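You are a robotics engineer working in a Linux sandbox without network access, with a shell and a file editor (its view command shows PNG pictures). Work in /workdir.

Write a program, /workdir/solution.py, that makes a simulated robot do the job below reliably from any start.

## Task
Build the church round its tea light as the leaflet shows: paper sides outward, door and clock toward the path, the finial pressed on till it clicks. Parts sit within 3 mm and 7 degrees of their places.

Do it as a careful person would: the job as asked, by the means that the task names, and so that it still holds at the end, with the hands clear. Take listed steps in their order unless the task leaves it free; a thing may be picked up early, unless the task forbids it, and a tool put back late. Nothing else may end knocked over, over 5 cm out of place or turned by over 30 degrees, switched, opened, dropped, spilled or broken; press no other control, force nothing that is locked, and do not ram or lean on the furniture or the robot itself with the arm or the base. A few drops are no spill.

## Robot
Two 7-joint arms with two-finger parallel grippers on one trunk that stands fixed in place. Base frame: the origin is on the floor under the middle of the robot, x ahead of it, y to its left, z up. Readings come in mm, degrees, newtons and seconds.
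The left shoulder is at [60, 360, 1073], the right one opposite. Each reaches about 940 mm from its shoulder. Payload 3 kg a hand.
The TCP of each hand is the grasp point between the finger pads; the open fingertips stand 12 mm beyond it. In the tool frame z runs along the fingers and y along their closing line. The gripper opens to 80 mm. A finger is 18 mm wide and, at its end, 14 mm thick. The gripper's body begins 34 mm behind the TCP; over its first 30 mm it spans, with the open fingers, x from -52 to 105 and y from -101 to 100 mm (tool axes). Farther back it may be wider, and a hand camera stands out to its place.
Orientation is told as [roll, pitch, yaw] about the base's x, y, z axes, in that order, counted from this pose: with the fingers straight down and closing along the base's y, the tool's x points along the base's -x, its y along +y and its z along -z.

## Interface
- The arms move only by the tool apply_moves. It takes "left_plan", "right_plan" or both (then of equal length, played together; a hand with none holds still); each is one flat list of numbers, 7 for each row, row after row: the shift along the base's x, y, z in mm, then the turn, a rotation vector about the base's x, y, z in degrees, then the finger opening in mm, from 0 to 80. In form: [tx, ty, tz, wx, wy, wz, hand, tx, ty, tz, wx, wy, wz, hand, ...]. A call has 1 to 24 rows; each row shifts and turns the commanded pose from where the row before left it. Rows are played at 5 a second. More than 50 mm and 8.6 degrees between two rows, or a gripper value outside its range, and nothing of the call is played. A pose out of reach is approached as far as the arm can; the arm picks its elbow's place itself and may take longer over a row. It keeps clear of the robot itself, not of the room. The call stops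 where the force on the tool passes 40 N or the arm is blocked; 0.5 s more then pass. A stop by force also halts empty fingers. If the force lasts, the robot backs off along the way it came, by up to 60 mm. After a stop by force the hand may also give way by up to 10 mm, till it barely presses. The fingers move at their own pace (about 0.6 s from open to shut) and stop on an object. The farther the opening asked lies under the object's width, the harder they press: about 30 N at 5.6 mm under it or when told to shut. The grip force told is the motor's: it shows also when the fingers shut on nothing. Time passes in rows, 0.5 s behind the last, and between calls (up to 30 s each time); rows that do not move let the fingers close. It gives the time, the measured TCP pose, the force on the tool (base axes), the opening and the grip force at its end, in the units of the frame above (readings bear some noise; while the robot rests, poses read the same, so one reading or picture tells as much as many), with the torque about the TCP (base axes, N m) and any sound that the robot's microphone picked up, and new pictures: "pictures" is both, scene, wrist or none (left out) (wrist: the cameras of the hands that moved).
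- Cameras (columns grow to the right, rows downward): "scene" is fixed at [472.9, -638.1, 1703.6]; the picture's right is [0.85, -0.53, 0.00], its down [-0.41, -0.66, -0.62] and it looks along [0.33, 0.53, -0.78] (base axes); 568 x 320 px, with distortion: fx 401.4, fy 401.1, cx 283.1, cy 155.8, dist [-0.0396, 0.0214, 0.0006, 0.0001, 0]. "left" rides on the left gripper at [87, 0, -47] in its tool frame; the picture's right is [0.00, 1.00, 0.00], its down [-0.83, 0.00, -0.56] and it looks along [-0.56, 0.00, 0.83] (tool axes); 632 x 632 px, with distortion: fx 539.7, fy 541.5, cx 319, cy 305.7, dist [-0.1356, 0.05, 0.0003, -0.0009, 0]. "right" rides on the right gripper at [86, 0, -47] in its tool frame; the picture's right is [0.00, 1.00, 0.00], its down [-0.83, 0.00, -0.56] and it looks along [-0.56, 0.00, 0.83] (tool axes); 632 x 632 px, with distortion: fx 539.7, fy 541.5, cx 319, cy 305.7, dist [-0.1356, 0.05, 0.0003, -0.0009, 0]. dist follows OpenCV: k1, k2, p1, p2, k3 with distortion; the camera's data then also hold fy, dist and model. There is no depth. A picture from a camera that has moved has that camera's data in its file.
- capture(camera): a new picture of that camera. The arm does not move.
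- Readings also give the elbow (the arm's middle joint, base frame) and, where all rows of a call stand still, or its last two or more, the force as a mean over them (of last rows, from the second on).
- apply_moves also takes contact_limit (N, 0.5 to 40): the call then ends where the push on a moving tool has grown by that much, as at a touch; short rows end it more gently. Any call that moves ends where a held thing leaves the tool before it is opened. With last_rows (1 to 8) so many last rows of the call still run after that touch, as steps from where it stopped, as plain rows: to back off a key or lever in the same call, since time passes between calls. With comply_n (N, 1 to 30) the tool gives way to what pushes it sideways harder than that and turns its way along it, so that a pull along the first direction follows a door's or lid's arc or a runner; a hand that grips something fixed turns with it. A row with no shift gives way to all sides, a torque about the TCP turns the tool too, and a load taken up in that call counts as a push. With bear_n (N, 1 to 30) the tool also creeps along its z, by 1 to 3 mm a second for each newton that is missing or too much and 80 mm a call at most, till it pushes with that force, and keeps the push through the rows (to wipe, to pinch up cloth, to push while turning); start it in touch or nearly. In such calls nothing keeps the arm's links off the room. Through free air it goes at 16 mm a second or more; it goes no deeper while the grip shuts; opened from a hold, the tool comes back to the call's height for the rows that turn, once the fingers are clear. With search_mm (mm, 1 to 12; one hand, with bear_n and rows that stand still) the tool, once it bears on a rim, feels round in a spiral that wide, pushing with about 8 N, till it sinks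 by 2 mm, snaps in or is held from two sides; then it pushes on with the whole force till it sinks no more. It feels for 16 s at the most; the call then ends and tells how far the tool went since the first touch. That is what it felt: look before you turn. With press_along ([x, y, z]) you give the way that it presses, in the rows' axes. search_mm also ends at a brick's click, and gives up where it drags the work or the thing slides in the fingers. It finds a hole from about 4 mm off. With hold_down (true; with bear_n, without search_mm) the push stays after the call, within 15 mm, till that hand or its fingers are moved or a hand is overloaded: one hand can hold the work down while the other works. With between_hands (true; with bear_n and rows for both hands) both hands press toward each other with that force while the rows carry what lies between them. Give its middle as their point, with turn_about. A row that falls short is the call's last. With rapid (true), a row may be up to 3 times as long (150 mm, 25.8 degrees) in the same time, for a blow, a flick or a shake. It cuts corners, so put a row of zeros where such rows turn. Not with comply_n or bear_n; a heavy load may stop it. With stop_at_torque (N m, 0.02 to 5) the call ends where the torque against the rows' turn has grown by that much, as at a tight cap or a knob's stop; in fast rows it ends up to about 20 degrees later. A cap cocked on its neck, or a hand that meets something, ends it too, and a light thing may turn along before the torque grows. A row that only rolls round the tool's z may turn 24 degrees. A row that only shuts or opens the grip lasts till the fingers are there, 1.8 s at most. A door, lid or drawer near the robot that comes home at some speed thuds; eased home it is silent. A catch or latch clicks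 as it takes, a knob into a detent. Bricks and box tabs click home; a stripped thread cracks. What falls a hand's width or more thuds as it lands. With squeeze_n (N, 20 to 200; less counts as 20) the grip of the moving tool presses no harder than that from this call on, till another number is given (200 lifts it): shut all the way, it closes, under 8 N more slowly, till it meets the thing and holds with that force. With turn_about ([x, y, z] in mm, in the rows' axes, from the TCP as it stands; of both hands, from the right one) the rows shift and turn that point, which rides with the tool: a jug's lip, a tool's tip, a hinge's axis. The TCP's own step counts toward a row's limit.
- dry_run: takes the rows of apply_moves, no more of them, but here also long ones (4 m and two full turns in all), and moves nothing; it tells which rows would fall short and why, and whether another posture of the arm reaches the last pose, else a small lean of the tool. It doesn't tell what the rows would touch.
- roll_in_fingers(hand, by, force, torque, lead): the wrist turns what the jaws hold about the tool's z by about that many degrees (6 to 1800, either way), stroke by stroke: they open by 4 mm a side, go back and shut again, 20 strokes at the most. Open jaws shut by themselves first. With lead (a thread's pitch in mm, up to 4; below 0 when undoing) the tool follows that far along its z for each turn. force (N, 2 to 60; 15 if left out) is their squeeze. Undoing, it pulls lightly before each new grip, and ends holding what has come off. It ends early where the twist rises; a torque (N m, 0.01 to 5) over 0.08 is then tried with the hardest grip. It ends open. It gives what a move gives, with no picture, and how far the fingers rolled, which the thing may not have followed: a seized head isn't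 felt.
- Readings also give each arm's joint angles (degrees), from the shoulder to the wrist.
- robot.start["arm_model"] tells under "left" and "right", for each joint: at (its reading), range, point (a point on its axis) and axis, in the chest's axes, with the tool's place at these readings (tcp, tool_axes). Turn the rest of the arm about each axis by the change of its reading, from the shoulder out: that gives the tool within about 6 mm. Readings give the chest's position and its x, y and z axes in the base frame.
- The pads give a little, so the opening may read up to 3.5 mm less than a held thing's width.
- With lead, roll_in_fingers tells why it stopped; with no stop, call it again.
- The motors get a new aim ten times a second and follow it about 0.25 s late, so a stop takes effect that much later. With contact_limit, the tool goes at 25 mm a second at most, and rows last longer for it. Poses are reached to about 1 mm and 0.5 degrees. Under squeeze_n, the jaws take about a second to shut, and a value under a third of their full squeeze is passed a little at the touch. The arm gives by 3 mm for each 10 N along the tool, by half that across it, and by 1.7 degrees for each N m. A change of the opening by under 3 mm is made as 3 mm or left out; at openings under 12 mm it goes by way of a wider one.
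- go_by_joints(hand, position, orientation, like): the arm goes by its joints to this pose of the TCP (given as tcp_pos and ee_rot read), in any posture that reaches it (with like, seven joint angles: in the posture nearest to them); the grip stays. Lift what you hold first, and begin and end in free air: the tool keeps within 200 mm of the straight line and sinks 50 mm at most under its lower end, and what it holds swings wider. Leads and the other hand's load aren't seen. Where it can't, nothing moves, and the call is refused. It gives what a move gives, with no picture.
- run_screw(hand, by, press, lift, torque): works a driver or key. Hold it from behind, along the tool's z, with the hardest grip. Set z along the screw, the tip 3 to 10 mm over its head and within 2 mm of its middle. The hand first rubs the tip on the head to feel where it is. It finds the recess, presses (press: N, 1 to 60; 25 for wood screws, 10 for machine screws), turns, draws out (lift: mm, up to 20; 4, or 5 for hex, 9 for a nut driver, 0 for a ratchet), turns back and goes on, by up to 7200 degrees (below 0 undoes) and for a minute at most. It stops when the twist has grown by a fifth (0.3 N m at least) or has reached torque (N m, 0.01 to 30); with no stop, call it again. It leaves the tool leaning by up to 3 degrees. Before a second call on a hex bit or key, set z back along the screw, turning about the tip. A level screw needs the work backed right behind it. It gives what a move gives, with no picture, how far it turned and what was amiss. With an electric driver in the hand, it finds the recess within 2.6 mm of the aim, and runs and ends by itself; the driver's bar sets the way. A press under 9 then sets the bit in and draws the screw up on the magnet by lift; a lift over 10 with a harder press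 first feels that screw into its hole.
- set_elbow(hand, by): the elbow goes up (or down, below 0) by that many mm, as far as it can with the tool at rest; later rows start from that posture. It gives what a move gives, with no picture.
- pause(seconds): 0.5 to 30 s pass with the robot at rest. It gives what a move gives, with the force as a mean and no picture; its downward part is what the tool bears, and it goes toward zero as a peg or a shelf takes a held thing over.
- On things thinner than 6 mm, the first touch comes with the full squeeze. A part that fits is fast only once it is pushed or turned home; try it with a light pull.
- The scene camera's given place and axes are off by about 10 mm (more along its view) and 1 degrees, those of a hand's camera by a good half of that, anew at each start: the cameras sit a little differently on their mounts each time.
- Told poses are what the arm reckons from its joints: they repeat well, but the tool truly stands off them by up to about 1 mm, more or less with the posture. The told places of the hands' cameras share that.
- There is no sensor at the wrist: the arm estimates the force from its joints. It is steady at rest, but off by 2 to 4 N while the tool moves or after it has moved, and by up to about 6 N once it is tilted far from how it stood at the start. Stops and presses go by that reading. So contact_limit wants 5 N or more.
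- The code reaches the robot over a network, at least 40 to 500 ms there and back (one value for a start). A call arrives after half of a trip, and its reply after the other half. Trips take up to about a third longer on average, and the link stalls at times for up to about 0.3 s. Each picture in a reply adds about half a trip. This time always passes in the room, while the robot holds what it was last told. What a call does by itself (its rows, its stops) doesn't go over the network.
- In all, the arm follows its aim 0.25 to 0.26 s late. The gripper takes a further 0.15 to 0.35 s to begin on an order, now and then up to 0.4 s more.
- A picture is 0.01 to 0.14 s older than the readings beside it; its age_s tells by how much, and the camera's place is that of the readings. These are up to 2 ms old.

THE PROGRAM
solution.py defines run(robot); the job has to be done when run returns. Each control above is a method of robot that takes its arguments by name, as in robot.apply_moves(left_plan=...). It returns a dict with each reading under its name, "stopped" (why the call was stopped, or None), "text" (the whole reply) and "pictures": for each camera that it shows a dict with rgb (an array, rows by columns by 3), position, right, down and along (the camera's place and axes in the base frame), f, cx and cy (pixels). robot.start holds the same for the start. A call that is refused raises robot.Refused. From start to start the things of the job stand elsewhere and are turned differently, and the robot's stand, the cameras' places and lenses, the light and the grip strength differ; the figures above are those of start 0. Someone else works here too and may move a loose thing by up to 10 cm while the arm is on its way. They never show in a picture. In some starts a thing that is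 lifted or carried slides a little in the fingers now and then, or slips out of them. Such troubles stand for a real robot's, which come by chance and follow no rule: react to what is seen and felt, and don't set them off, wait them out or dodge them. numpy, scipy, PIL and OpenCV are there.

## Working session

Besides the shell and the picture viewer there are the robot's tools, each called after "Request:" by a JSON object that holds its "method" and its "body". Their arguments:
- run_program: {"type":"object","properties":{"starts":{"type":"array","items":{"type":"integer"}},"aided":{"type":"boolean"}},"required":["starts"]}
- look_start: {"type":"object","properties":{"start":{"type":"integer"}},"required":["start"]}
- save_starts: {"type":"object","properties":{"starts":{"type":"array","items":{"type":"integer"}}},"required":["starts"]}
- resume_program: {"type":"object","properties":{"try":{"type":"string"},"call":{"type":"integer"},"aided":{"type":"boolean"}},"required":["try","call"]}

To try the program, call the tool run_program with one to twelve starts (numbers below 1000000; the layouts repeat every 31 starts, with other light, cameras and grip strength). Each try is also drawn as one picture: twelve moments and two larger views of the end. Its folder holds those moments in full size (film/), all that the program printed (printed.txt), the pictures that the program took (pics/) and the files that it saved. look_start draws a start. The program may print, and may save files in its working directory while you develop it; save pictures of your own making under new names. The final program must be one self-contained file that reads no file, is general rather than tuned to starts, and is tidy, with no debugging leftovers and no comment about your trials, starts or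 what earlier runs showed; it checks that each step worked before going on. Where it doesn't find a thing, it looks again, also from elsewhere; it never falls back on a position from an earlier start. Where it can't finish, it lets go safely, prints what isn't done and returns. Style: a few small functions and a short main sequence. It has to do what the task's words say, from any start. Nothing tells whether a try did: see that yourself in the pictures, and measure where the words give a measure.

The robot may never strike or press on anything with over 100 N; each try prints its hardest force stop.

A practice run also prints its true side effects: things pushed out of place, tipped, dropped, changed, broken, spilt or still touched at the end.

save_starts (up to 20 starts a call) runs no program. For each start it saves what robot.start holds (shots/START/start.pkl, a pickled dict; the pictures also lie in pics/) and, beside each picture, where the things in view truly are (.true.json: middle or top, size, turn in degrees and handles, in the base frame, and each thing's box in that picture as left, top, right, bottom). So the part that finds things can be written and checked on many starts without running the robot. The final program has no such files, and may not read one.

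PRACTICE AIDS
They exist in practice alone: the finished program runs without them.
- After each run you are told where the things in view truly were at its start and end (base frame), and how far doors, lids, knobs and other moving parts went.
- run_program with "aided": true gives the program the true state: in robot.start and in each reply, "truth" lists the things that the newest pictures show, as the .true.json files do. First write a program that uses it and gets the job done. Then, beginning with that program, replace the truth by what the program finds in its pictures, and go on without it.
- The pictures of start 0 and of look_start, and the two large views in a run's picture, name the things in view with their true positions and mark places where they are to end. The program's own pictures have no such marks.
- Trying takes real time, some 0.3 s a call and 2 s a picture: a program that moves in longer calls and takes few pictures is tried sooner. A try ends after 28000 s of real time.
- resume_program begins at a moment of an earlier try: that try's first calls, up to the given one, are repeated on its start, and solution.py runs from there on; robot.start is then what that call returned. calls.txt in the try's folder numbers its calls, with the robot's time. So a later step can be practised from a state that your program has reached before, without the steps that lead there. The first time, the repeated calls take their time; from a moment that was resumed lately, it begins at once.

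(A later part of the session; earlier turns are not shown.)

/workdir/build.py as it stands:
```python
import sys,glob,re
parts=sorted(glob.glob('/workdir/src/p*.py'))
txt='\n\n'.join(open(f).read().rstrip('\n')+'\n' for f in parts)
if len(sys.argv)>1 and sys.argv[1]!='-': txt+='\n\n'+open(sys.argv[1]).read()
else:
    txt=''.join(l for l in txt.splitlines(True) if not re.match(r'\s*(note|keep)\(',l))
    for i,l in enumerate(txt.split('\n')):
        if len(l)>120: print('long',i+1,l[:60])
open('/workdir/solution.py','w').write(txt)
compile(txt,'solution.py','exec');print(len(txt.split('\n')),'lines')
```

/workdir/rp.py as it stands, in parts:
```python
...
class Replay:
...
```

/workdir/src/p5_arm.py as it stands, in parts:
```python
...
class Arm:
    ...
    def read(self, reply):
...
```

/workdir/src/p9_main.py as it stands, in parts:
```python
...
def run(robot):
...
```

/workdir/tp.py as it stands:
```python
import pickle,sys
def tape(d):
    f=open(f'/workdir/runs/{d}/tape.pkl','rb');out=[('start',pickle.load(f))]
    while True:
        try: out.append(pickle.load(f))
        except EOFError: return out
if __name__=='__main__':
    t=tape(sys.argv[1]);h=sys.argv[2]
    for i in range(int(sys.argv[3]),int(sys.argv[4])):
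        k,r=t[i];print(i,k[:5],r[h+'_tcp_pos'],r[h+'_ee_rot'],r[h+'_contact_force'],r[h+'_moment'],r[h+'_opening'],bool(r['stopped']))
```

View /workdir/runs/035_start217/film.png

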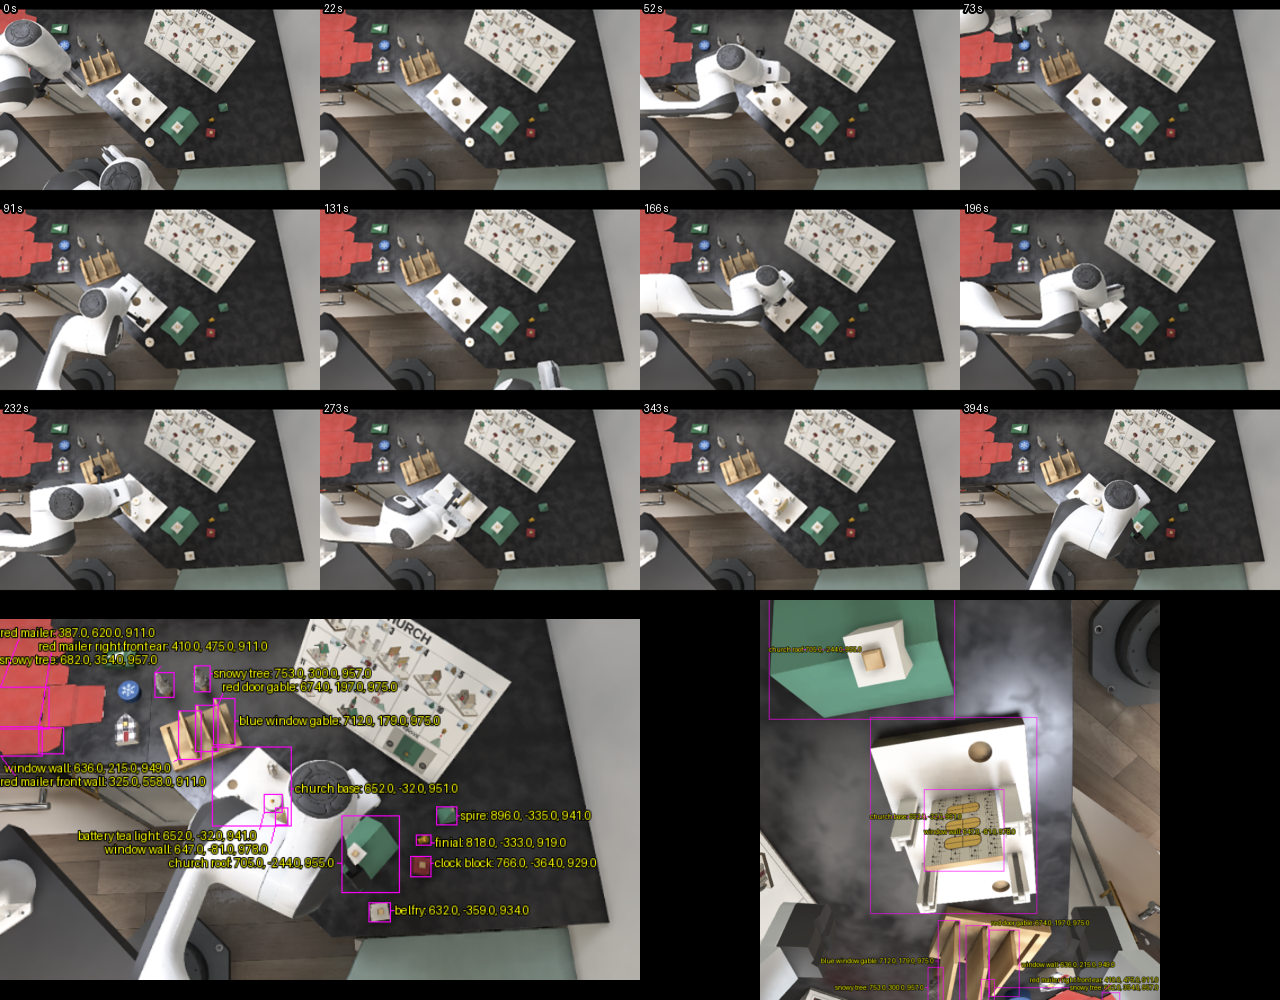

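```bash
cd /workdir && cat x_log.py; cat sm.py; cat mk.sh; ls runs/035_start217/pics | tail -30; sed -n 75,186p runs/035_start217/calls.txt | awk '{printf "%s:%s:%s ", $1,$2,substr($4,1,3)}'; free -m; dmesg 2>/dev/null | tail -5
```

```text
import sys,pickle,time,traceback
sys.stdout=open('log.txt','w',buffering=1)
np.set_printoptions(precision=1,suppress=True,linewidth=200)
LIMIT=[time.process_time()+520];NOTES=[];KEPT=[];LAST={}
def keep(when,arm,view,bench,thing=None):
    thing=thing or arm.load
    KEPT.append(dict(when=when,name=thing.name,n=len(NOTES),pic=dict(rgb=view.rgb,f=view.focal[0],fy=view.focal[1],cx=view.centre[0],cy=view.centre[1],dist=view.dist),vtool=view.tool,mount=view.mount.copy(),
        tool=arm.tool,hold=arm.hold,opening=arm.opening,arm=arm.name,truth=LAST.get('truth'),things=[(t.name,None if t.T is None else t.T.copy()) for t in bench.things]))
    if when in('hover','shown'):
        T=arm.tool@arm.hold;sh=arm.load.shape;m=carry(T,sh.middle)
        c=[t for t in LAST.get('truth',[]) if 'size' in t and abs(t['size'][2]-np.ptp(sh.corners[:,2]))<1.5]
        if c:
            t=min(c,key=lambda t:np.linalg.norm(t['centre']-m))
            if abs(t['centre']-m).max()>2.2 or abs(t['tilt']-lean(T))>1.6: print('  SLID',np.round(t['centre']-m,1),'tilt',t['tilt'],round(lean(T)))
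    if when=='placed':
        sh=thing.shape;m=carry(thing.T,sh.middle);c=[t for t in LAST.get('truth',[]) if 'size' in t and abs(t['size'][2]-np.ptp(sh.corners[:,2]))<1.5]
        if c:
            t=min(c,key=lambda t:np.linalg.norm(t['centre']-m))
            if abs(t['centre']-m).max()>2.5 or t['tilt']>2: print('  OFF',np.round(t['centre']-m,1),'tilt',t['tilt'])
class Logged:
    def __init__(s,r): s.r=r;s.start=r.start;s.Refused=r.Refused;s.f=open('moves.txt','w',buffering=1);s.n=0;s.seen={};s.t=open('tape.pkl','wb');pickle.dump(dict(r.start),s.t)
    def __getattr__(s,k):
        def call(**a):
            if time.process_time()>LIMIT[0]: raise RuntimeError('cpu limit')
            try: r=getattr(s.r,k)(**a)
            except s.Refused: pickle.dump((k,None),s.t);raise
            pickle.dump((k,dict(r)),s.t);s.t.flush();s.n+=1;h=a.get('hand') or a.get('camera') or ('left' if 'left_plan' in a else 'right');LAST['n']=s.n
            print(s.n,k[:5],h,r.get('t'),r.get(h+'_tcp_pos'),r.get(h+'_ee_rot'),r.get(h+'_joint angles'),r.get(h+'_opening'),r.get(h+'_contact_force'),r.get('heard',''),(r['stopped'] or '')[:90],file=s.f)
            if r.get('heard'): print('  HEARD',r['heard'],s.n)
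            if 'out of reach' in r['text']: print('  REACH',s.n)
            if r.get('pictures') and r.get('truth'):
                LAST['truth']=r['truth']
                print('   truth',[(t['name'],t['centre'],t['yaw'],t['tilt']) for t in r['truth'] if 'size' in t and 'tilt' in t],file=s.f)
                for t in r['truth']:
                    if 'size' not in t or 'centre' not in t or t['name'] in('window wall','snowy tree','leaflet'): continue
                    c=np.array(t['centre']);o=s.seen.get(t['name']);inhand=any(np.linalg.norm(c-r[g+'_tcp_pos'])<70 and r[g+'_grip_force']>8 for g in('left','right'))
                    if o is not None and not inhand and np.linalg.norm(o-c)>7: print('  MOVED',t['name'],o,c,'tilt',t.get('tilt'),'call',s.n)
                    s.seen[t['name']]=None if inhand else c
            return r
        return call
def fmt(b): return b if isinstance(b,(str,bool)) else np.round(b,1) if np.ndim(b) else round(float(b),2)
def note(kind,name,views=(),shape=None,T=None,others=(),**k):
    if kind in('plan','replan','TROUBLE'): print(kind,name,LAST.get('n'),*[fmt(b) for b in k.values()])
    elif kind not in('base','cal','tips','seek','identify','painted') or (k.get('share',1)<.6 and kind!='base'): print(' ',len(NOTES) if views else '',kind,*[fmt(b) for b in k.values()],name if kind=='seek' else '')
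    for v in views if T is not None else ():
        px=v.edges(shape,T,others)[1]
        im=cv2.resize(np.ascontiguousarray(v.rgb[:,:,::-1]),None,fx=1.5,fy=1.5,interpolation=cv2.INTER_CUBIC)
        for p in px: cv2.circle(im,tuple(np.round(((p+.5)*1.5-.5)*16).astype(int)),14,(255,0,255),-1,cv2.LINE_AA,4)
        cv2.imwrite(f'n{len(NOTES):03d}_{kind}_{name.replace(" ","_")}.jpg',im[::-1,::-1]);NOTES.append(0)
plain_run=run
def run(robot):
    t0=time.process_time()
    try: plain_run(Logged(robot))
    except Exception: print('CRASH',traceback.format_exc()[-700:])
    print('cpu',round(time.process_time()-t0))
    pickle.dump(KEPT,open('kept.pkl','wb'))
import sys,glob,re
# short summary of logs: only the unusual lines
for d in sorted(glob.glob(f'/workdir/runs/{sys.argv[1]}*')):
    if len(sys.argv)>2 and d.split('start')[-1] not in sys.argv[2:]: continue
    out=d.split('/')[-1]+':';cur='';said=None;rum=0
    for l in open(d+'/log.txt'):
        l=re.sub(r' +',' ',l.rstrip()).replace('[ ','[').replace(' ]',']').replace(' window','')
        w=l.split()
        if not w: continue
        if w[0].isdigit() and w[1] in('closer','rummage'): w=w[1:]
        if w[0]=='plan':
            cur=' '.join(w[1:-5])+'@'+w[-5]+w[-4]+w[-2][:-2]+' via'*(w[-1]=='True')
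            if w[-1]=='True' or said and said.split('@')[0]==cur.split('@')[0]: out+=(' >'+cur.split('@')[1] if said and said.split('@')[0]==cur.split('@')[0] else f'\n  {cur}');said=cur
            continue
        odd=w[0] in('TROUBLE','replan','SLID','OFF','MOVED','REACH','CRASH','Not','rim','refused','seek','File','gone','closer','rummage') or 'Error' in l
        if w[0]=='cpu': out+=' cpu'+w[1]
        if w[0]=='HEARD' and 'snap' in l: out+=' snap'
        if odd:
            if said!=cur: out+='\n  '+cur;said=cur
            if w[0]=='TROUBLE': l='!'+re.sub(r'^TROUBLE [a-z ]*','',l).replace('it slipped out of the fingers','slip')
            if w[0]=='MOVED': l=re.sub(r'\[.*?\] ','',l,count=1).replace('MOVED','M').replace('.','').replace(' call ','@')
            if w[0]=='rummage': l='r'+w[1][1:]
            if w[0]=='closer': l=f'c{l.split()[0]}:{w[1][1:]} t{float(w[2]):.0f} '+re.sub(r'\.\d*','',' '.join(w[3:]))
            out+='|'+l.strip()[:100 if w[0]!='Not' else 200].replace('tilt ','t')
    print('\n'.join(x[:520] for x in out.split('\n')))
cd /workdir; cat x_log.py x_inj.py $1 > /tmp/x.py && python3 build.py /tmp/x.py
139_left.json
139_left.png
149_right.json
149_right.png
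157_left.json
157_left.png
173_left.json
173_left.png
190_left.json
190_left.png
208_left.json
208_left.png
217_left.json
217_left.png
220_left.json
220_left.png
230_right.json
230_right.png
236_right.json
236_right.png
242_right.json
242_right.png
246_right.json
246_right.png
251_right.json
251_right.png
256_right.json
256_right.png
261_right.json
261_right.png
75:169.4:app 76:170.1:app 77:170.9:app 78:171.7:app 79:172.4:app 80:173.2:app 81:173.9:app 82:174.7:app 83:175.5:app 84:176.2:app 85:177.4:app 86:179.0:app 87:180.5:app 88:181.5:app 89:183.9:app 90:185.1:app 91:186.4:go_ 92:188.4:go_ 93:190.3:go_ 94:192.3:go_ 95:193.2:app 96:196.4:app 97:198.8:go_ 98:199.8:go_ 99:201.2:app 100:202.2:app 101:204.1:app 102:206.3:app 103:207.2:app 104:208.4:app 105:210.4:app 106:212.1:app 107:213.7:go_ 108:215.7:go_ 109:217.6:go_ 110:219.6:go_ 111:221.4:go_ 112:222.5:go_ 113:224.9:app 114:225.9:app 115:227.6:app 116:228.5:app 117:229.7:go_ 118:231.8:go_ 119:233.9:go_ 120:236.0:go_ 121:236.7:go_ 122:239.3:go_ 123:240.2:app 124:243.6:go_ 125:246.2:go_ 126:248.1:go_ 127:250.1:go_ 128:251.0:go_ 129:253.2:app 130:254.1:app 131:255.5:app 132:256.2:app 133:257.0:app 134:257.8:app 135:258.5:app 136:259.3:app 137:260.0:app 138:260.8:app 139:261.6:app 140:262.3:app 141:263.1:app 142:267.7:app 143:268.9:app 144:272.3:app 145:273.2:app 146:274.7:app 147:275.5:app 148:276.2:app 149:277.0:app 150:277.8:app 151:278.7:app 152:279.4:app 153:280.2:app 154:280.9:app 155:281.7:app 156:282.5:app 157:286.9:app 158:288.1:app 159:291.4:app 160:292.4:app 161:293.7:app 162:294.5:app 163:295.3:app 164:296.0:app 165:296.8:app 166:297.8:app 167:298.6:app 168:299.3:app 169:300.1:app 170:300.9:app 171:301.6:app 172:302.4:app 173:303.2:app 174:307.9:app 175:309.5:app 176:311.1:app 177:312.0:app 178:314.1:app 179:315.4:app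 180:316.9:go_ 181:318.9:go_ 182:320.8:go_ 183:322.7:go_ 184:324.7:go_ 185:325.6:app 186:327.2:app                total        used        free      shared  buff/cache   available
Mem:            3984         355        3461          13         394        3629
Swap:              0           0           0
```

```bash
cd /workdir && cat >> x_log.py <<'EOF'
EOF
cat > x_mem.py <<'EOF'
import resource
_note=note
def note(kind,name,*a,**k):
    _note(kind,name,*a,**k)
    if kind in('rummage','closer','plan','replan','TROUBLE'): print('   mem',resource.getrusage(resource.RUSAGE_SELF).ru_maxrss//1024,'cpu',round(time.process_time()),resource.getrlimit(resource.RLIMIT_AS),resource.getrlimit(resource.RLIMIT_CPU))
EOF
cat x_log.py x_mem.py > /tmp/x.py && python3 build.py /tmp/x.py; grep -n "note(" src/*.py | cut -c1-170
```

```text
1933 lines
src/p4_find.py:81:    note("painted", "", scores=scores)
src/p5_arm.py:174:            note("refused", self.name, at=self.joints.round(), to=joints.round())
src/p7_bench.py:233:                note("base", "base", [view], BASE, T, [], share=merit)
src/p7_bench.py:246:        note("leaflet", "", merit=merit, at=T[:2, 3], facing=T[:2, 1] @ unit(away), parts=likeness(views, LEAFLET, T, bench.standing()))
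src/p7_bench.py:257:    note("cal", "base", [view], BASE, T, [], share=share)
src/p7_bench.py:266:    note("tips", "tips", [view], shape, T, [], share=share)
src/p7_bench.py:282:    note("mount", arm.name, x=result.x, worst=abs(result.fun[:-7]).max())
src/p7_bench.py:316:        note("identify", thing.name, scores=scores)
src/p7_bench.py:344:    note("seek", thing.name, share=found[0][0] if found else 0, rest=[m for m, _ in found[1:2]])
src/p7_bench.py:386:            note("gone" if part.lost else "base", part.name, what=part.name)
src/p7_bench.py:398:        note("rummage", part.name, views[:1], part.shape, T, others, share=merit)
src/p7_bench.py:403:            note("closer", part.name, views[-1:], part.shape, T, others, share=merit, lean=lean(T), at=T[:3, 3])
src/p7_bench.py:445:    note("measure", thing.name, views, shape, T, others, share=share, paint=paint, step=gap(thing.T, T))
src/p7_bench.py:453:        note("tree", thing.name, views, TREE, T, [], share=share, step=gap(thing.T, T))
src/p8_carry.py:79:            note("plan", thing.name, arm=pick_plan.arm.name[0], cost=cost, tilt=round(180 - lean(pick_plan.grip.pose)), via=not put_plan.seated)
src/p8_carry.py:96:        note("replan", thing.name, cost=cost.min(initial=np.inf), tip=str(tip))
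src/p8_carry.py:120:    note("hold", arm.load.name, [view], shape, T, fingers, share=share, step=untwist(inv(arm.tool) @ T @ pivot)[[0, 2, 4]])
src/p8_carry.py:175:    note("grip", thing.name, opening=arm.opening)
src/p8_carry.py:189:        note("down", "", short=short, push=arm.push, stop=bool(arm.reply["stopped"]))
src/p8_carry.py:206:            note("mouth", "", tries=_, push=arm.push - free)
src/p8_carry.py:210:    note("rim", "", deep=tool[2, 3] + depth - arm.tool[2, 3], push=arm.push - free)
src/p8_carry.py:242:        note("press", "", over=arm.tool[2, 3] - floor, push=arm.push, clicks=arm.clicks)
src/p9_main.py:58:            note("TROUBLE", part.name, why=str(trouble))
```

Request:
{"method": "run_program", "body": {"starts": [217], "aided": true}}

```text
start 217: the program ran to its end; ended at 831 s after 561 calls; force stops 0; side effects: none; picture: runs/036_start217/film.png
truly, at the start (base frame, mm): church base middle [652.0, -32.0, 951.0], turned -90.0 degrees; battery tea light middle [562.0, -196.0, 928.0], turned 26.0 degrees; window wall middle [598.0, 233.0, 949.0], turned -115.0 degrees; window wall middle [636.0, 215.0, 949.0], turned -115.0 degrees; red door gable middle [674.0, 197.0, 975.0], turned -115.0 degrees; blue window gable middle [712.0, 179.0, 975.0], turned -115.0 degrees; church roof middle [705.0, -244.0, 955.0], turned -90.0 degrees; clock block middle [766.0, -364.0, 929.0], turned 34.0 degrees; belfry middle [632.0, -359.0, 934.0], turned 50.0 degrees; spire middle [896.0, -335.0, 941.0], turned -126.0 degrees; snowy tree middle [682.0, 354.0, 957.0], turned 13.0 degrees; snowy tree middle [753.0, 300.0, 957.0], turned 166.0 degrees; finial middle [818.0, -333.0, 919.0], turned -25.0 degrees; wall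 holder middle [655.0, 206.0, 919.0], turned -115.0 degrees; house ornament middle [552.0, 354.0, 919.0], turned -40.0 degrees; glitter tin middle [620.0, 422.0, 919.0], turned -45.0 degrees
truly, at the end (base frame, mm): church base middle [652.0, -32.0, 951.0], turned -90.0 degrees; window wall middle [651.0, -80.0, 963.0], turned 0.0 degrees; red door gable middle [600.0, -32.0, 989.0], turned -90.0 degrees; church roof middle [653.0, -32.0, 1040.0], turned -90.0 degrees; clock block middle [628.0, -32.0, 1097.0], turned -90.0 degrees; belfry middle [627.0, -32.0, 1132.0], turned 180.0 degrees; spire middle [627.0, -32.0, 1179.0], turned 180.0 degrees; snowy tree middle [622.0, -130.0, 970.0], turned 73.0 degrees; snowy tree middle [622.0, 67.0, 970.0], turned 60.0 degrees; finial middle [627.0, -32.0, 1218.0], turned -71.0 degrees; red mailer front wall middle [325.0, 558.0, 911.0], turned to 0.0 degrees (shut 90.0, open 0.0); red mailer right front ear middle [410.0, 475.0, 911.0], turned to -0.0 degrees (shut 90.0, open 0.0); red mailer middle [387.0, 620.0, 911.0], turned -45.0 degrees; red mailer right outer wall middle [480.0, 526.0, 911.0], turned to -0.0 degrees (shut 90.0, open 0.0); red mailer right wall top middle [507.0, 500.0, 911.0], turned to 0.0 degrees (shut 90.0, open 0.0); red mailer back wall middle [449.0, 682.0, 911.0], turned to -0.0 degrees (shut 90.0, open 0.0)
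truly, parts that move: red mailer right front ear turns from 90 (shut) to 0 (open) degrees: -0 at the start, -0 to -0 on the way, -0 at the end; red mailer back wall turns from 90 (shut) to 0 (open) degrees: -0 at the start, -0 to -0 on the way, -0 at the end; red mailer front wall turns from 90 (shut) to 0 (open) degrees: 0 at the start, 0 to 0 on the way, 0 at the end; red mailer right inner wall turns from 90 (shut) to 0 (open) degrees: 0 at the start, 0 to 0 on the way, 0 at the end; red mailer right outer wall turns from 90 (shut) to 0 (open) degrees: -0 at the start, -0 to -0 on the way, -0 at the end; red mailer right wall top turns from 90 (shut) to 0 (open) degrees: 0 at the start, 0 to 0 on the way, 0 at the end
```

```bash
cd /workdir && ls runs/035_start217/pics/*.png | xargs -n1 basename | tr '\n' ' '; python3 - <<'EOF'
import cv2,numpy as np,glob
fs=sorted(glob.glob('/workdir/runs/035_start217/pics/*.png'))[-20:-4]
ims=[]
for f in fs:
    im=cv2.resize(cv2.imread(f)[::-1,::-1],(400,400),interpolation=cv2.INTER_AREA)
    cv2.putText(im,f.split('/')[-1][:-4],(5,22),0,.7,(0,255,255),2);ims.append(im)
cv2.imwrite('/workdir/my/a.png',np.vstack([np.hstack(ims[i:i+4]) for i in range(0,16,4)]))
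EOF
cat runs/035_start217/pics/261_right.json | head -c 600
```

```text
000_left.png 000_right.png 000_scene.png 006_right.png 009_right.png 016_left.png 019_left.png 028_left.png 033_left.png 039_left.png 042_left.png 053_right.png 055_right.png 059_right.png 063_right.png 067_right.png 077_left.png 093_left.png 109_left.png 117_left.png 123_left.png 139_left.png 149_right.png 157_left.png 173_left.png 190_left.png 208_left.png 217_left.png 220_left.png 230_right.png 236_right.png 242_right.png 246_right.png 251_right.png 256_right.png 261_right.png {"position": [619.0, -269.1, 1212.4], "right": [-0.9846, 0.1753, -0.0023], "down": [0.1439, 0.8156, 0.5605], "along": [0.1001, 0.5515, -0.8282], "f": 539.7, "cx": 319.0, "cy": 305.7, "fy": 541.5, "dist": [-0.1356, 0.05, 0.0003, -0.0009, 0], "model": "radial", "age_s": 0.043}
```

View /workdir/my/a.png

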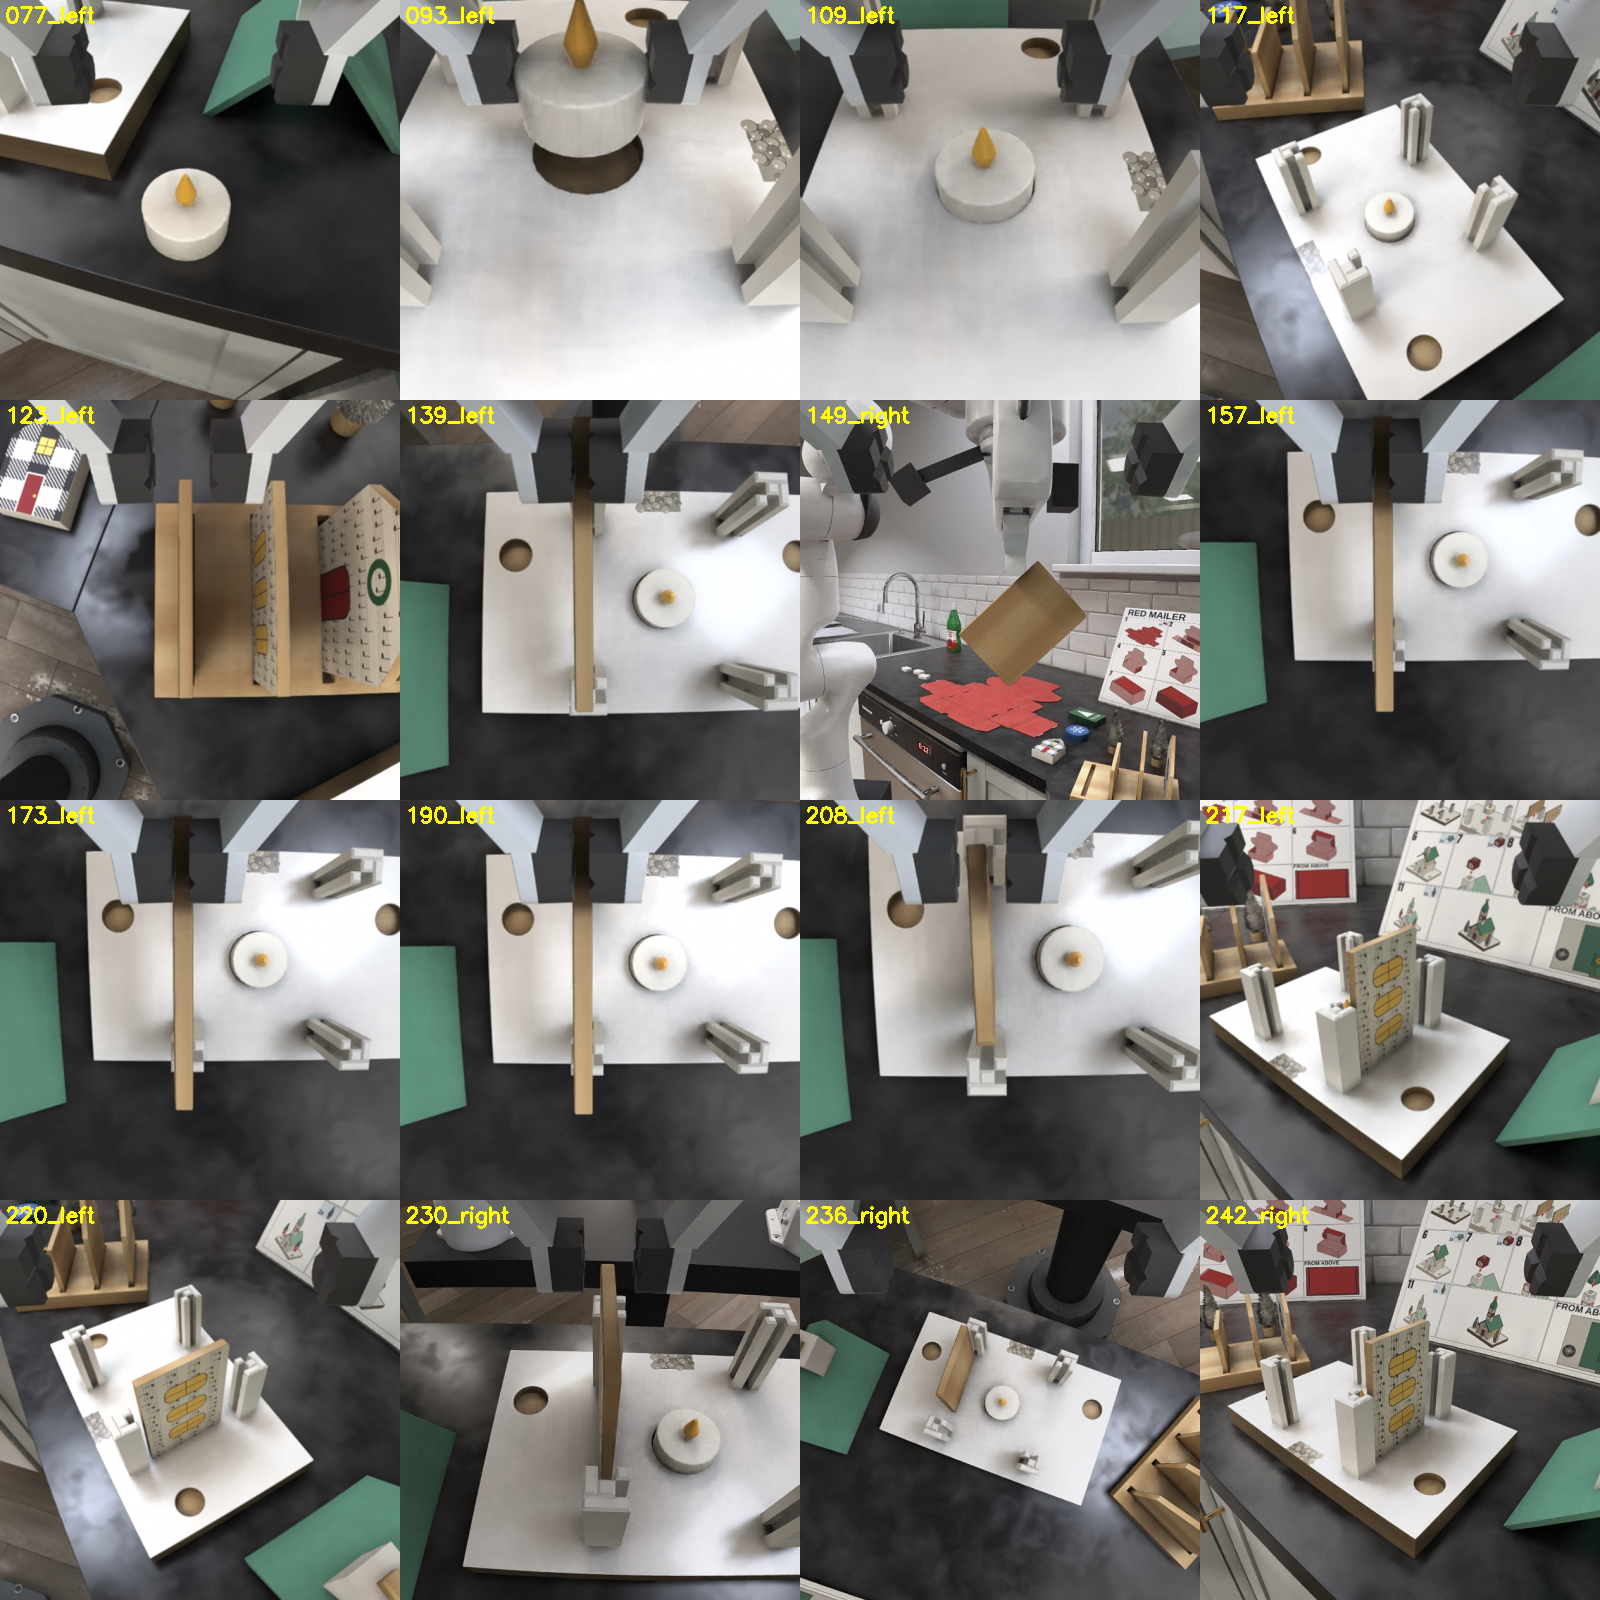

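```bash
cd /workdir && grep -E "mem|cpu" runs/036_start217/log.txt | tail -3; python3 sm.py 036; cat t8.py | head -60; cat dev.py | head -60; ls -la --time-style=full-iso runs/035_start217 runs/035_start217/pics | tail -12 | cut -c30-; for s in 210 211 212 213 214 215 216 217 218 219 220 221; do echo $s $(stat -c %y runs/035_start$s/solution.py | cut -c12-19) $(stat -c %y runs/035_start$s/film.png | cut -c12-19); done
```

```text
   mem 430 cpu 75 (-1, -1) (-1, -1)
   mem 430 cpu 80 (-1, -1) (-1, -1)
cpu 87
036_start217:
  finial@386r90|SLID [-2.8 2.5 0.1] t0 0|rim 0.31 7.0|SLID [0.2 0.2 0.2] t2 0|rim 0.2 7.6|SLID [0.3 -0. -0.] t2 0 snap cpu87
import os;os.environ['OMP_NUM_THREADS']=os.environ['OPENBLAS_NUM_THREADS']='1'
from dev import *
rng=np.random.default_rng(int(sys.argv[1]))
for name in sys.argv[3:]:
 for kind in ('flat','edge'):
  out=name+' '+kind+':';t0=time.time()
  for n in range(int(sys.argv[2])):
    s=int(rng.integers(31));b=layout(s)
    if b.holder.T is None or b.base.T is None: continue
    p=[q for q in b.parts if name in q.name][0]
    if p.T is None: continue
    for q in b.parts[:b.parts.index(p)]: b.shift(q,b.base.T@q.seat);q.done=True
    for q in b.parts:
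        if q.T is None or (q.shape is p.shape and q is not p and not q.done): q.done=True
    room=b.room(p)
    while True:
        R=pose(roll=rng.choice([-90,90])) if kind=='flat' else pose(pitch=rng.choice(p.tips))
        T=pose(np.r_[p.T[:2,3]+rng.normal(0,70,2),910+18*(rng.random()<.3)],yaw=rng.uniform(0,360))@p.laid(R)
        if not room.hits(carry(raised(T,2),skins(p.shape.solids,4))[None],1)[0] and (carry(T,p.shape.corners)[:,2].min()<915 or room.heights(carry(T,p.shape.middle),0)>920): break
    b.shift(p,T);p.on=None;out+=f' {s}'+'h'*int(carry(T,p.shape.corners)[:,2].min()>915)+f'({lean(T):.0f})'*(kind=='edge')
    try:
        for _ in range(4):
            a,u=plan_carry(b,p);k=LOG[-1][1];out+=f'{a.arm.name[0].upper()}{k["cost"]:.0f}'+('' if u.seated else f'>{lean(u.end):.0f}>')
            b.shift(p,u.end)
            if u.seated: break
    except Trouble as e:
        out+='XXX'+str([int((grasp_options(a,room,p.grips_at(p.T),p.T@p.turns,p.spare,65)[0]<99).sum()) for a in b.arms]).replace(' ','')
  print(out,f'{time.time()-t0:.0f}s',flush=True)
import pickle,glob,json,sys,time
import numpy as np, cv2
for f in sorted(glob.glob('/workdir/src/p*.py')): exec(open(f).read(),globals())
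np.set_printoptions(precision=2,suppress=True,linewidth=180)
LOG=[]
def note(*a,**k): LOG.append((a[:2],k))
def keep(*a,**k): pass
class R: pass
NAME={'battery tea light':'tea light','church roof':'roof','snowy tree':'tree','church base':'base'}
def tpose(t):
    if t['name']=='finial' and t['tilt']>20: return pose(list(t['centre'][:2])+[919],pitch=t['tilt'],yaw=t['yaw'])@pose((0,0,-15))
    T=pose(list(t['centre'][:2])+[t['foot_top_z'][0]],yaw=t['yaw'])
    return T@pose((0,-96,0)) if t['name']=='leaflet' else T
def truth_of(s):
    out=[]
    for f in glob.glob(f'/workdir/shots/{s%31}/pics/*.true.json'):
        d=json.load(open(f));d=d if isinstance(d,list) else d['things']
        out+=[t for t in d if 'size' in t and 'yaw' in t and not any(o['name']==t['name'] and o['centre']==t['centre'] for o in out)]
    return out
def blank(s):
    r=R();r.start=pickle.load(open(f'/workdir/shots/{s%31}/start.pkl','rb'));b=Bench(r)
    for a in b.arms: a.calibrated=not(s%31==19 and a.name=='left')
    return b
def layout(s):
    b=blank(s)
    for t in sorted(truth_of(s),key=lambda t:t["name"]!="wall holder"):
        if t['name']=='leaflet': b.things.append(Thing('leaflet',LEAFLET));b.things[-1].T=tpose(t);continue
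        for th in b.things:
            if th.T is None and th.name.endswith(NAME.get(t['name'],t['name'])): b.shift(th,tpose(t));th.on=b.holder if th.flat else None;break
    b.table=910.;b.places=[p.T[:3,3] for p in b.parts if p.T is not None]
    return b
def restore(s,k):
    b=blank(s)
    for t,(n,T) in zip(b.things,k['things']):
        if T is not None: b.shift(t,T)
    b.table=b.base.T[2,3]
    for t in b.parts:
        if t.T is not None: t.on=b.base if gap(t.T,b.base.T@t.seat)[0]<8 else b.holder if t.flat else None
    return b
def kview(k,fingers=True):
    return View(k['pic'],k['vtool'],k['mount'],[(hand_shape(round(k['opening']),False),k['tool'])] if fingers else [])
def draw(v,items,zoom=1,crop=None,half=None):
    im=cv2.resize(np.ascontiguousarray(v.rgb[:,:,::-1]),None,fx=zoom,fy=zoom,interpolation=cv2.INTER_CUBIC)
    for sh,T in items:
        for p in v.edges(sh,T)[1]: cv2.circle(im,tuple(np.round(((p+.5)*zoom-.5)*16).astype(int)),12 if zoom>1.5 else 8,(255,0,255),-1,cv2.LINE_AA,4)
    if crop is not None:
        c=v.project(np.array([crop],float))[0]*zoom;im=cv2.getRectSubPix(im,(2*half,2*half),(round(c[0])+.5,round(c[1])+.5))
    return np.ascontiguousarray(im[::-1,::-1])
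def sheet(ims,out='my/a.png',cols=3):
    ims=list(ims)
    while len(ims)%cols: ims.append(ims[0]*0)
    cv2.imwrite(out,np.vstack([np.hstack(ims[i:i+cols]) for i in range(0,len(ims),cols)]))
77 1970-01-01 00:00:00.000000000 +0000 236_right.json
22 1970-01-01 00:00:00.000000000 +0000 236_right.png
74 1970-01-01 00:00:00.000000000 +0000 242_right.json
44 1970-01-01 00:00:00.000000000 +0000 242_right.png
76 1970-01-01 00:00:00.000000000 +0000 246_right.json
72 1970-01-01 00:00:00.000000000 +0000 246_right.png
72 1970-01-01 00:00:00.000000000 +0000 251_right.json
33 1970-01-01 00:00:00.000000000 +0000 251_right.png
70 1970-01-01 00:00:00.000000000 +0000 256_right.json
68 1970-01-01 00:00:00.000000000 +0000 256_right.png
75 1970-01-01 00:00:00.000000000 +0000 261_right.json
14 1970-01-01 00:00:00.000000000 +0000 261_right.png
210 05:01:17 00:00:00
211 05:01:16 00:00:00
212 05:01:07 00:00:00
213 05:01:07 00:00:00
214 05:01:07 00:00:00
215 05:01:17 00:00:00
216 05:01:17 00:00:00
217 05:00:57 00:00:00
218 05:01:07 00:00:00
219 05:00:58 00:00:00
220 05:00:57 00:00:00
221 05:00:58 00:00:00
```

```bash
cd /workdir && cat rp.py; ls -la runs/036_start217/tape.pkl; python3 -c "
import resource
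def m(s): print(s,resource.getrusage(resource.RUSAGE_SELF).ru_maxrss//1024)
m('py')
import numpy;m('np')
import cv2;m('cv2')
import scipy.ndimage,scipy.optimize,scipy.spatial,scipy.spatial.transform;m('scipy')
import solution;m('sol')
"; du -sh runs; df -h . | tail -1
```

```text
from dev import *
from tp import tape
class End(BaseException): pass
class Replay:
    class Refused(Exception): pass
    def __init__(s,d): s.t=tape(d);s.start=s.t[0][1];s.n=0
    def __getattr__(s,k):
        def call(**a):
            s.n+=1
            if s.n>=len(s.t) or s.t[s.n][0]!=k: raise End(f'call {s.n} {k}')
            if s.t[s.n][1] is None: raise s.Refused()
            return s.t[s.n][1]
        return call
-rw-r--r-- 1 agent agent 75848974 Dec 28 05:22 runs/036_start217/tape.pkl
py 10
np 27
cv2 42
scipy 89
6.1G	runs
/dev/vda        252G  7.9G   74G  10% /
```

```bash
cd /workdir && cat > mem2.py <<'EOF'
exec(open('mem.py').read().split('P=[peak()]')[0])
P=[peak()]
def prof(fr,ev,arg):
    if ev in('return','c_return'):
        p=peak()
        if p>P[0]+10:
            P[0]=p;st=[];f=fr
            while f and len(st)<7: st.append(f'{f.f_code.co_name}:{f.f_lineno}');f=f.f_back
            print(R.n,rss(),p,getattr(arg,'__name__','') if ev=='c_return' else '',st,flush=True)
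        if R.n>int(sys.argv[2]): raise End('stop')
R=Replay(sys.argv[1]);sys.setprofile(prof)
try: run(R)
except End as e: print(e)
EOF
timeout 500 python3 mem2.py runs/036_start217 60
```

```text
import 98 97
2 107 108  ['spread:40', 'blocks:48', 'route:110', 'swing_over:163', 'park:172', 'travel:178', 'look_along:187']
6 119 119  ['_median_dispatcher:3933', 'colours:90', '__get__:1025', 'tint:97', 'spots:23', 'find:106', 'find_base:232']
6 131 130 filter2D ['spots:32', 'find:106', 'find_base:232', 'survey:416', 'run:99', '<module>:12']
6 143 143 reduce ['_sum:51', 'grain:112', 'search:192', 'locate:96', 'find:117', 'find_base:232', 'survey:416']
6 198 198 reshape ['tensordot:1212', 'sample:181', 'search:192', 'locate:96', 'find:117', 'find_base:232', 'survey:416']
6 307 307 astype ['sample:182', 'search:192', 'locate:96', 'find:117', 'find_base:232', 'survey:416', 'run:99']
6 355 355 astype ['sample:182', 'search:192', 'locate:96', 'find:117', 'find_base:232', 'survey:416', 'run:99']
34 424 424 astype ['sample:182', 'search:192', 'base_in:255', 'calibrate:303', 'survey:421', 'run:99', '<module>:12']
stop
```

```bash
cd /workdir && python3 - <<'EOF'
import cv2,numpy as np
d='/workdir/runs/035_start217/pics/'
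a=cv2.imread(d+'149_right.png')[::-1,::-1][120:480,170:530]
ims=[cv2.resize(a,(632,632),interpolation=cv2.INTER_CUBIC)]+[cv2.imread(d+f+'.png')[::-1,::-1] for f in('246_right','251_right','256_right','261_right','236_right')]
cv2.imwrite('my/a.png',cv2.resize(np.vstack([np.hstack(ims[:3]),np.hstack(ims[3:])]),None,fx=.8,fy=.8,interpolation=cv2.INTER_AREA))
EOF
sed -n 56,76p runs/035_start217/calls.txt | awk '{printf "%s:%s:%s ", $1,$2,substr($4,1,3)}'
```

```text
56:136.2:go_ 57:138.3:go_ 58:139.3:go_ 59:142.5:app 60:143.5:app 61:145.2:app 62:147.4:app 63:148.4:app 64:150.0:app 65:152.0:app 66:153.7:app 67:155.2:go_ 68:156.9:go_ 69:158.6:go_ 70:160.3:go_ 71:161.4:go_ 72:166.0:app 73:167.0:app 74:168.5:app 75:169.4:app 76:170.1:app 
```

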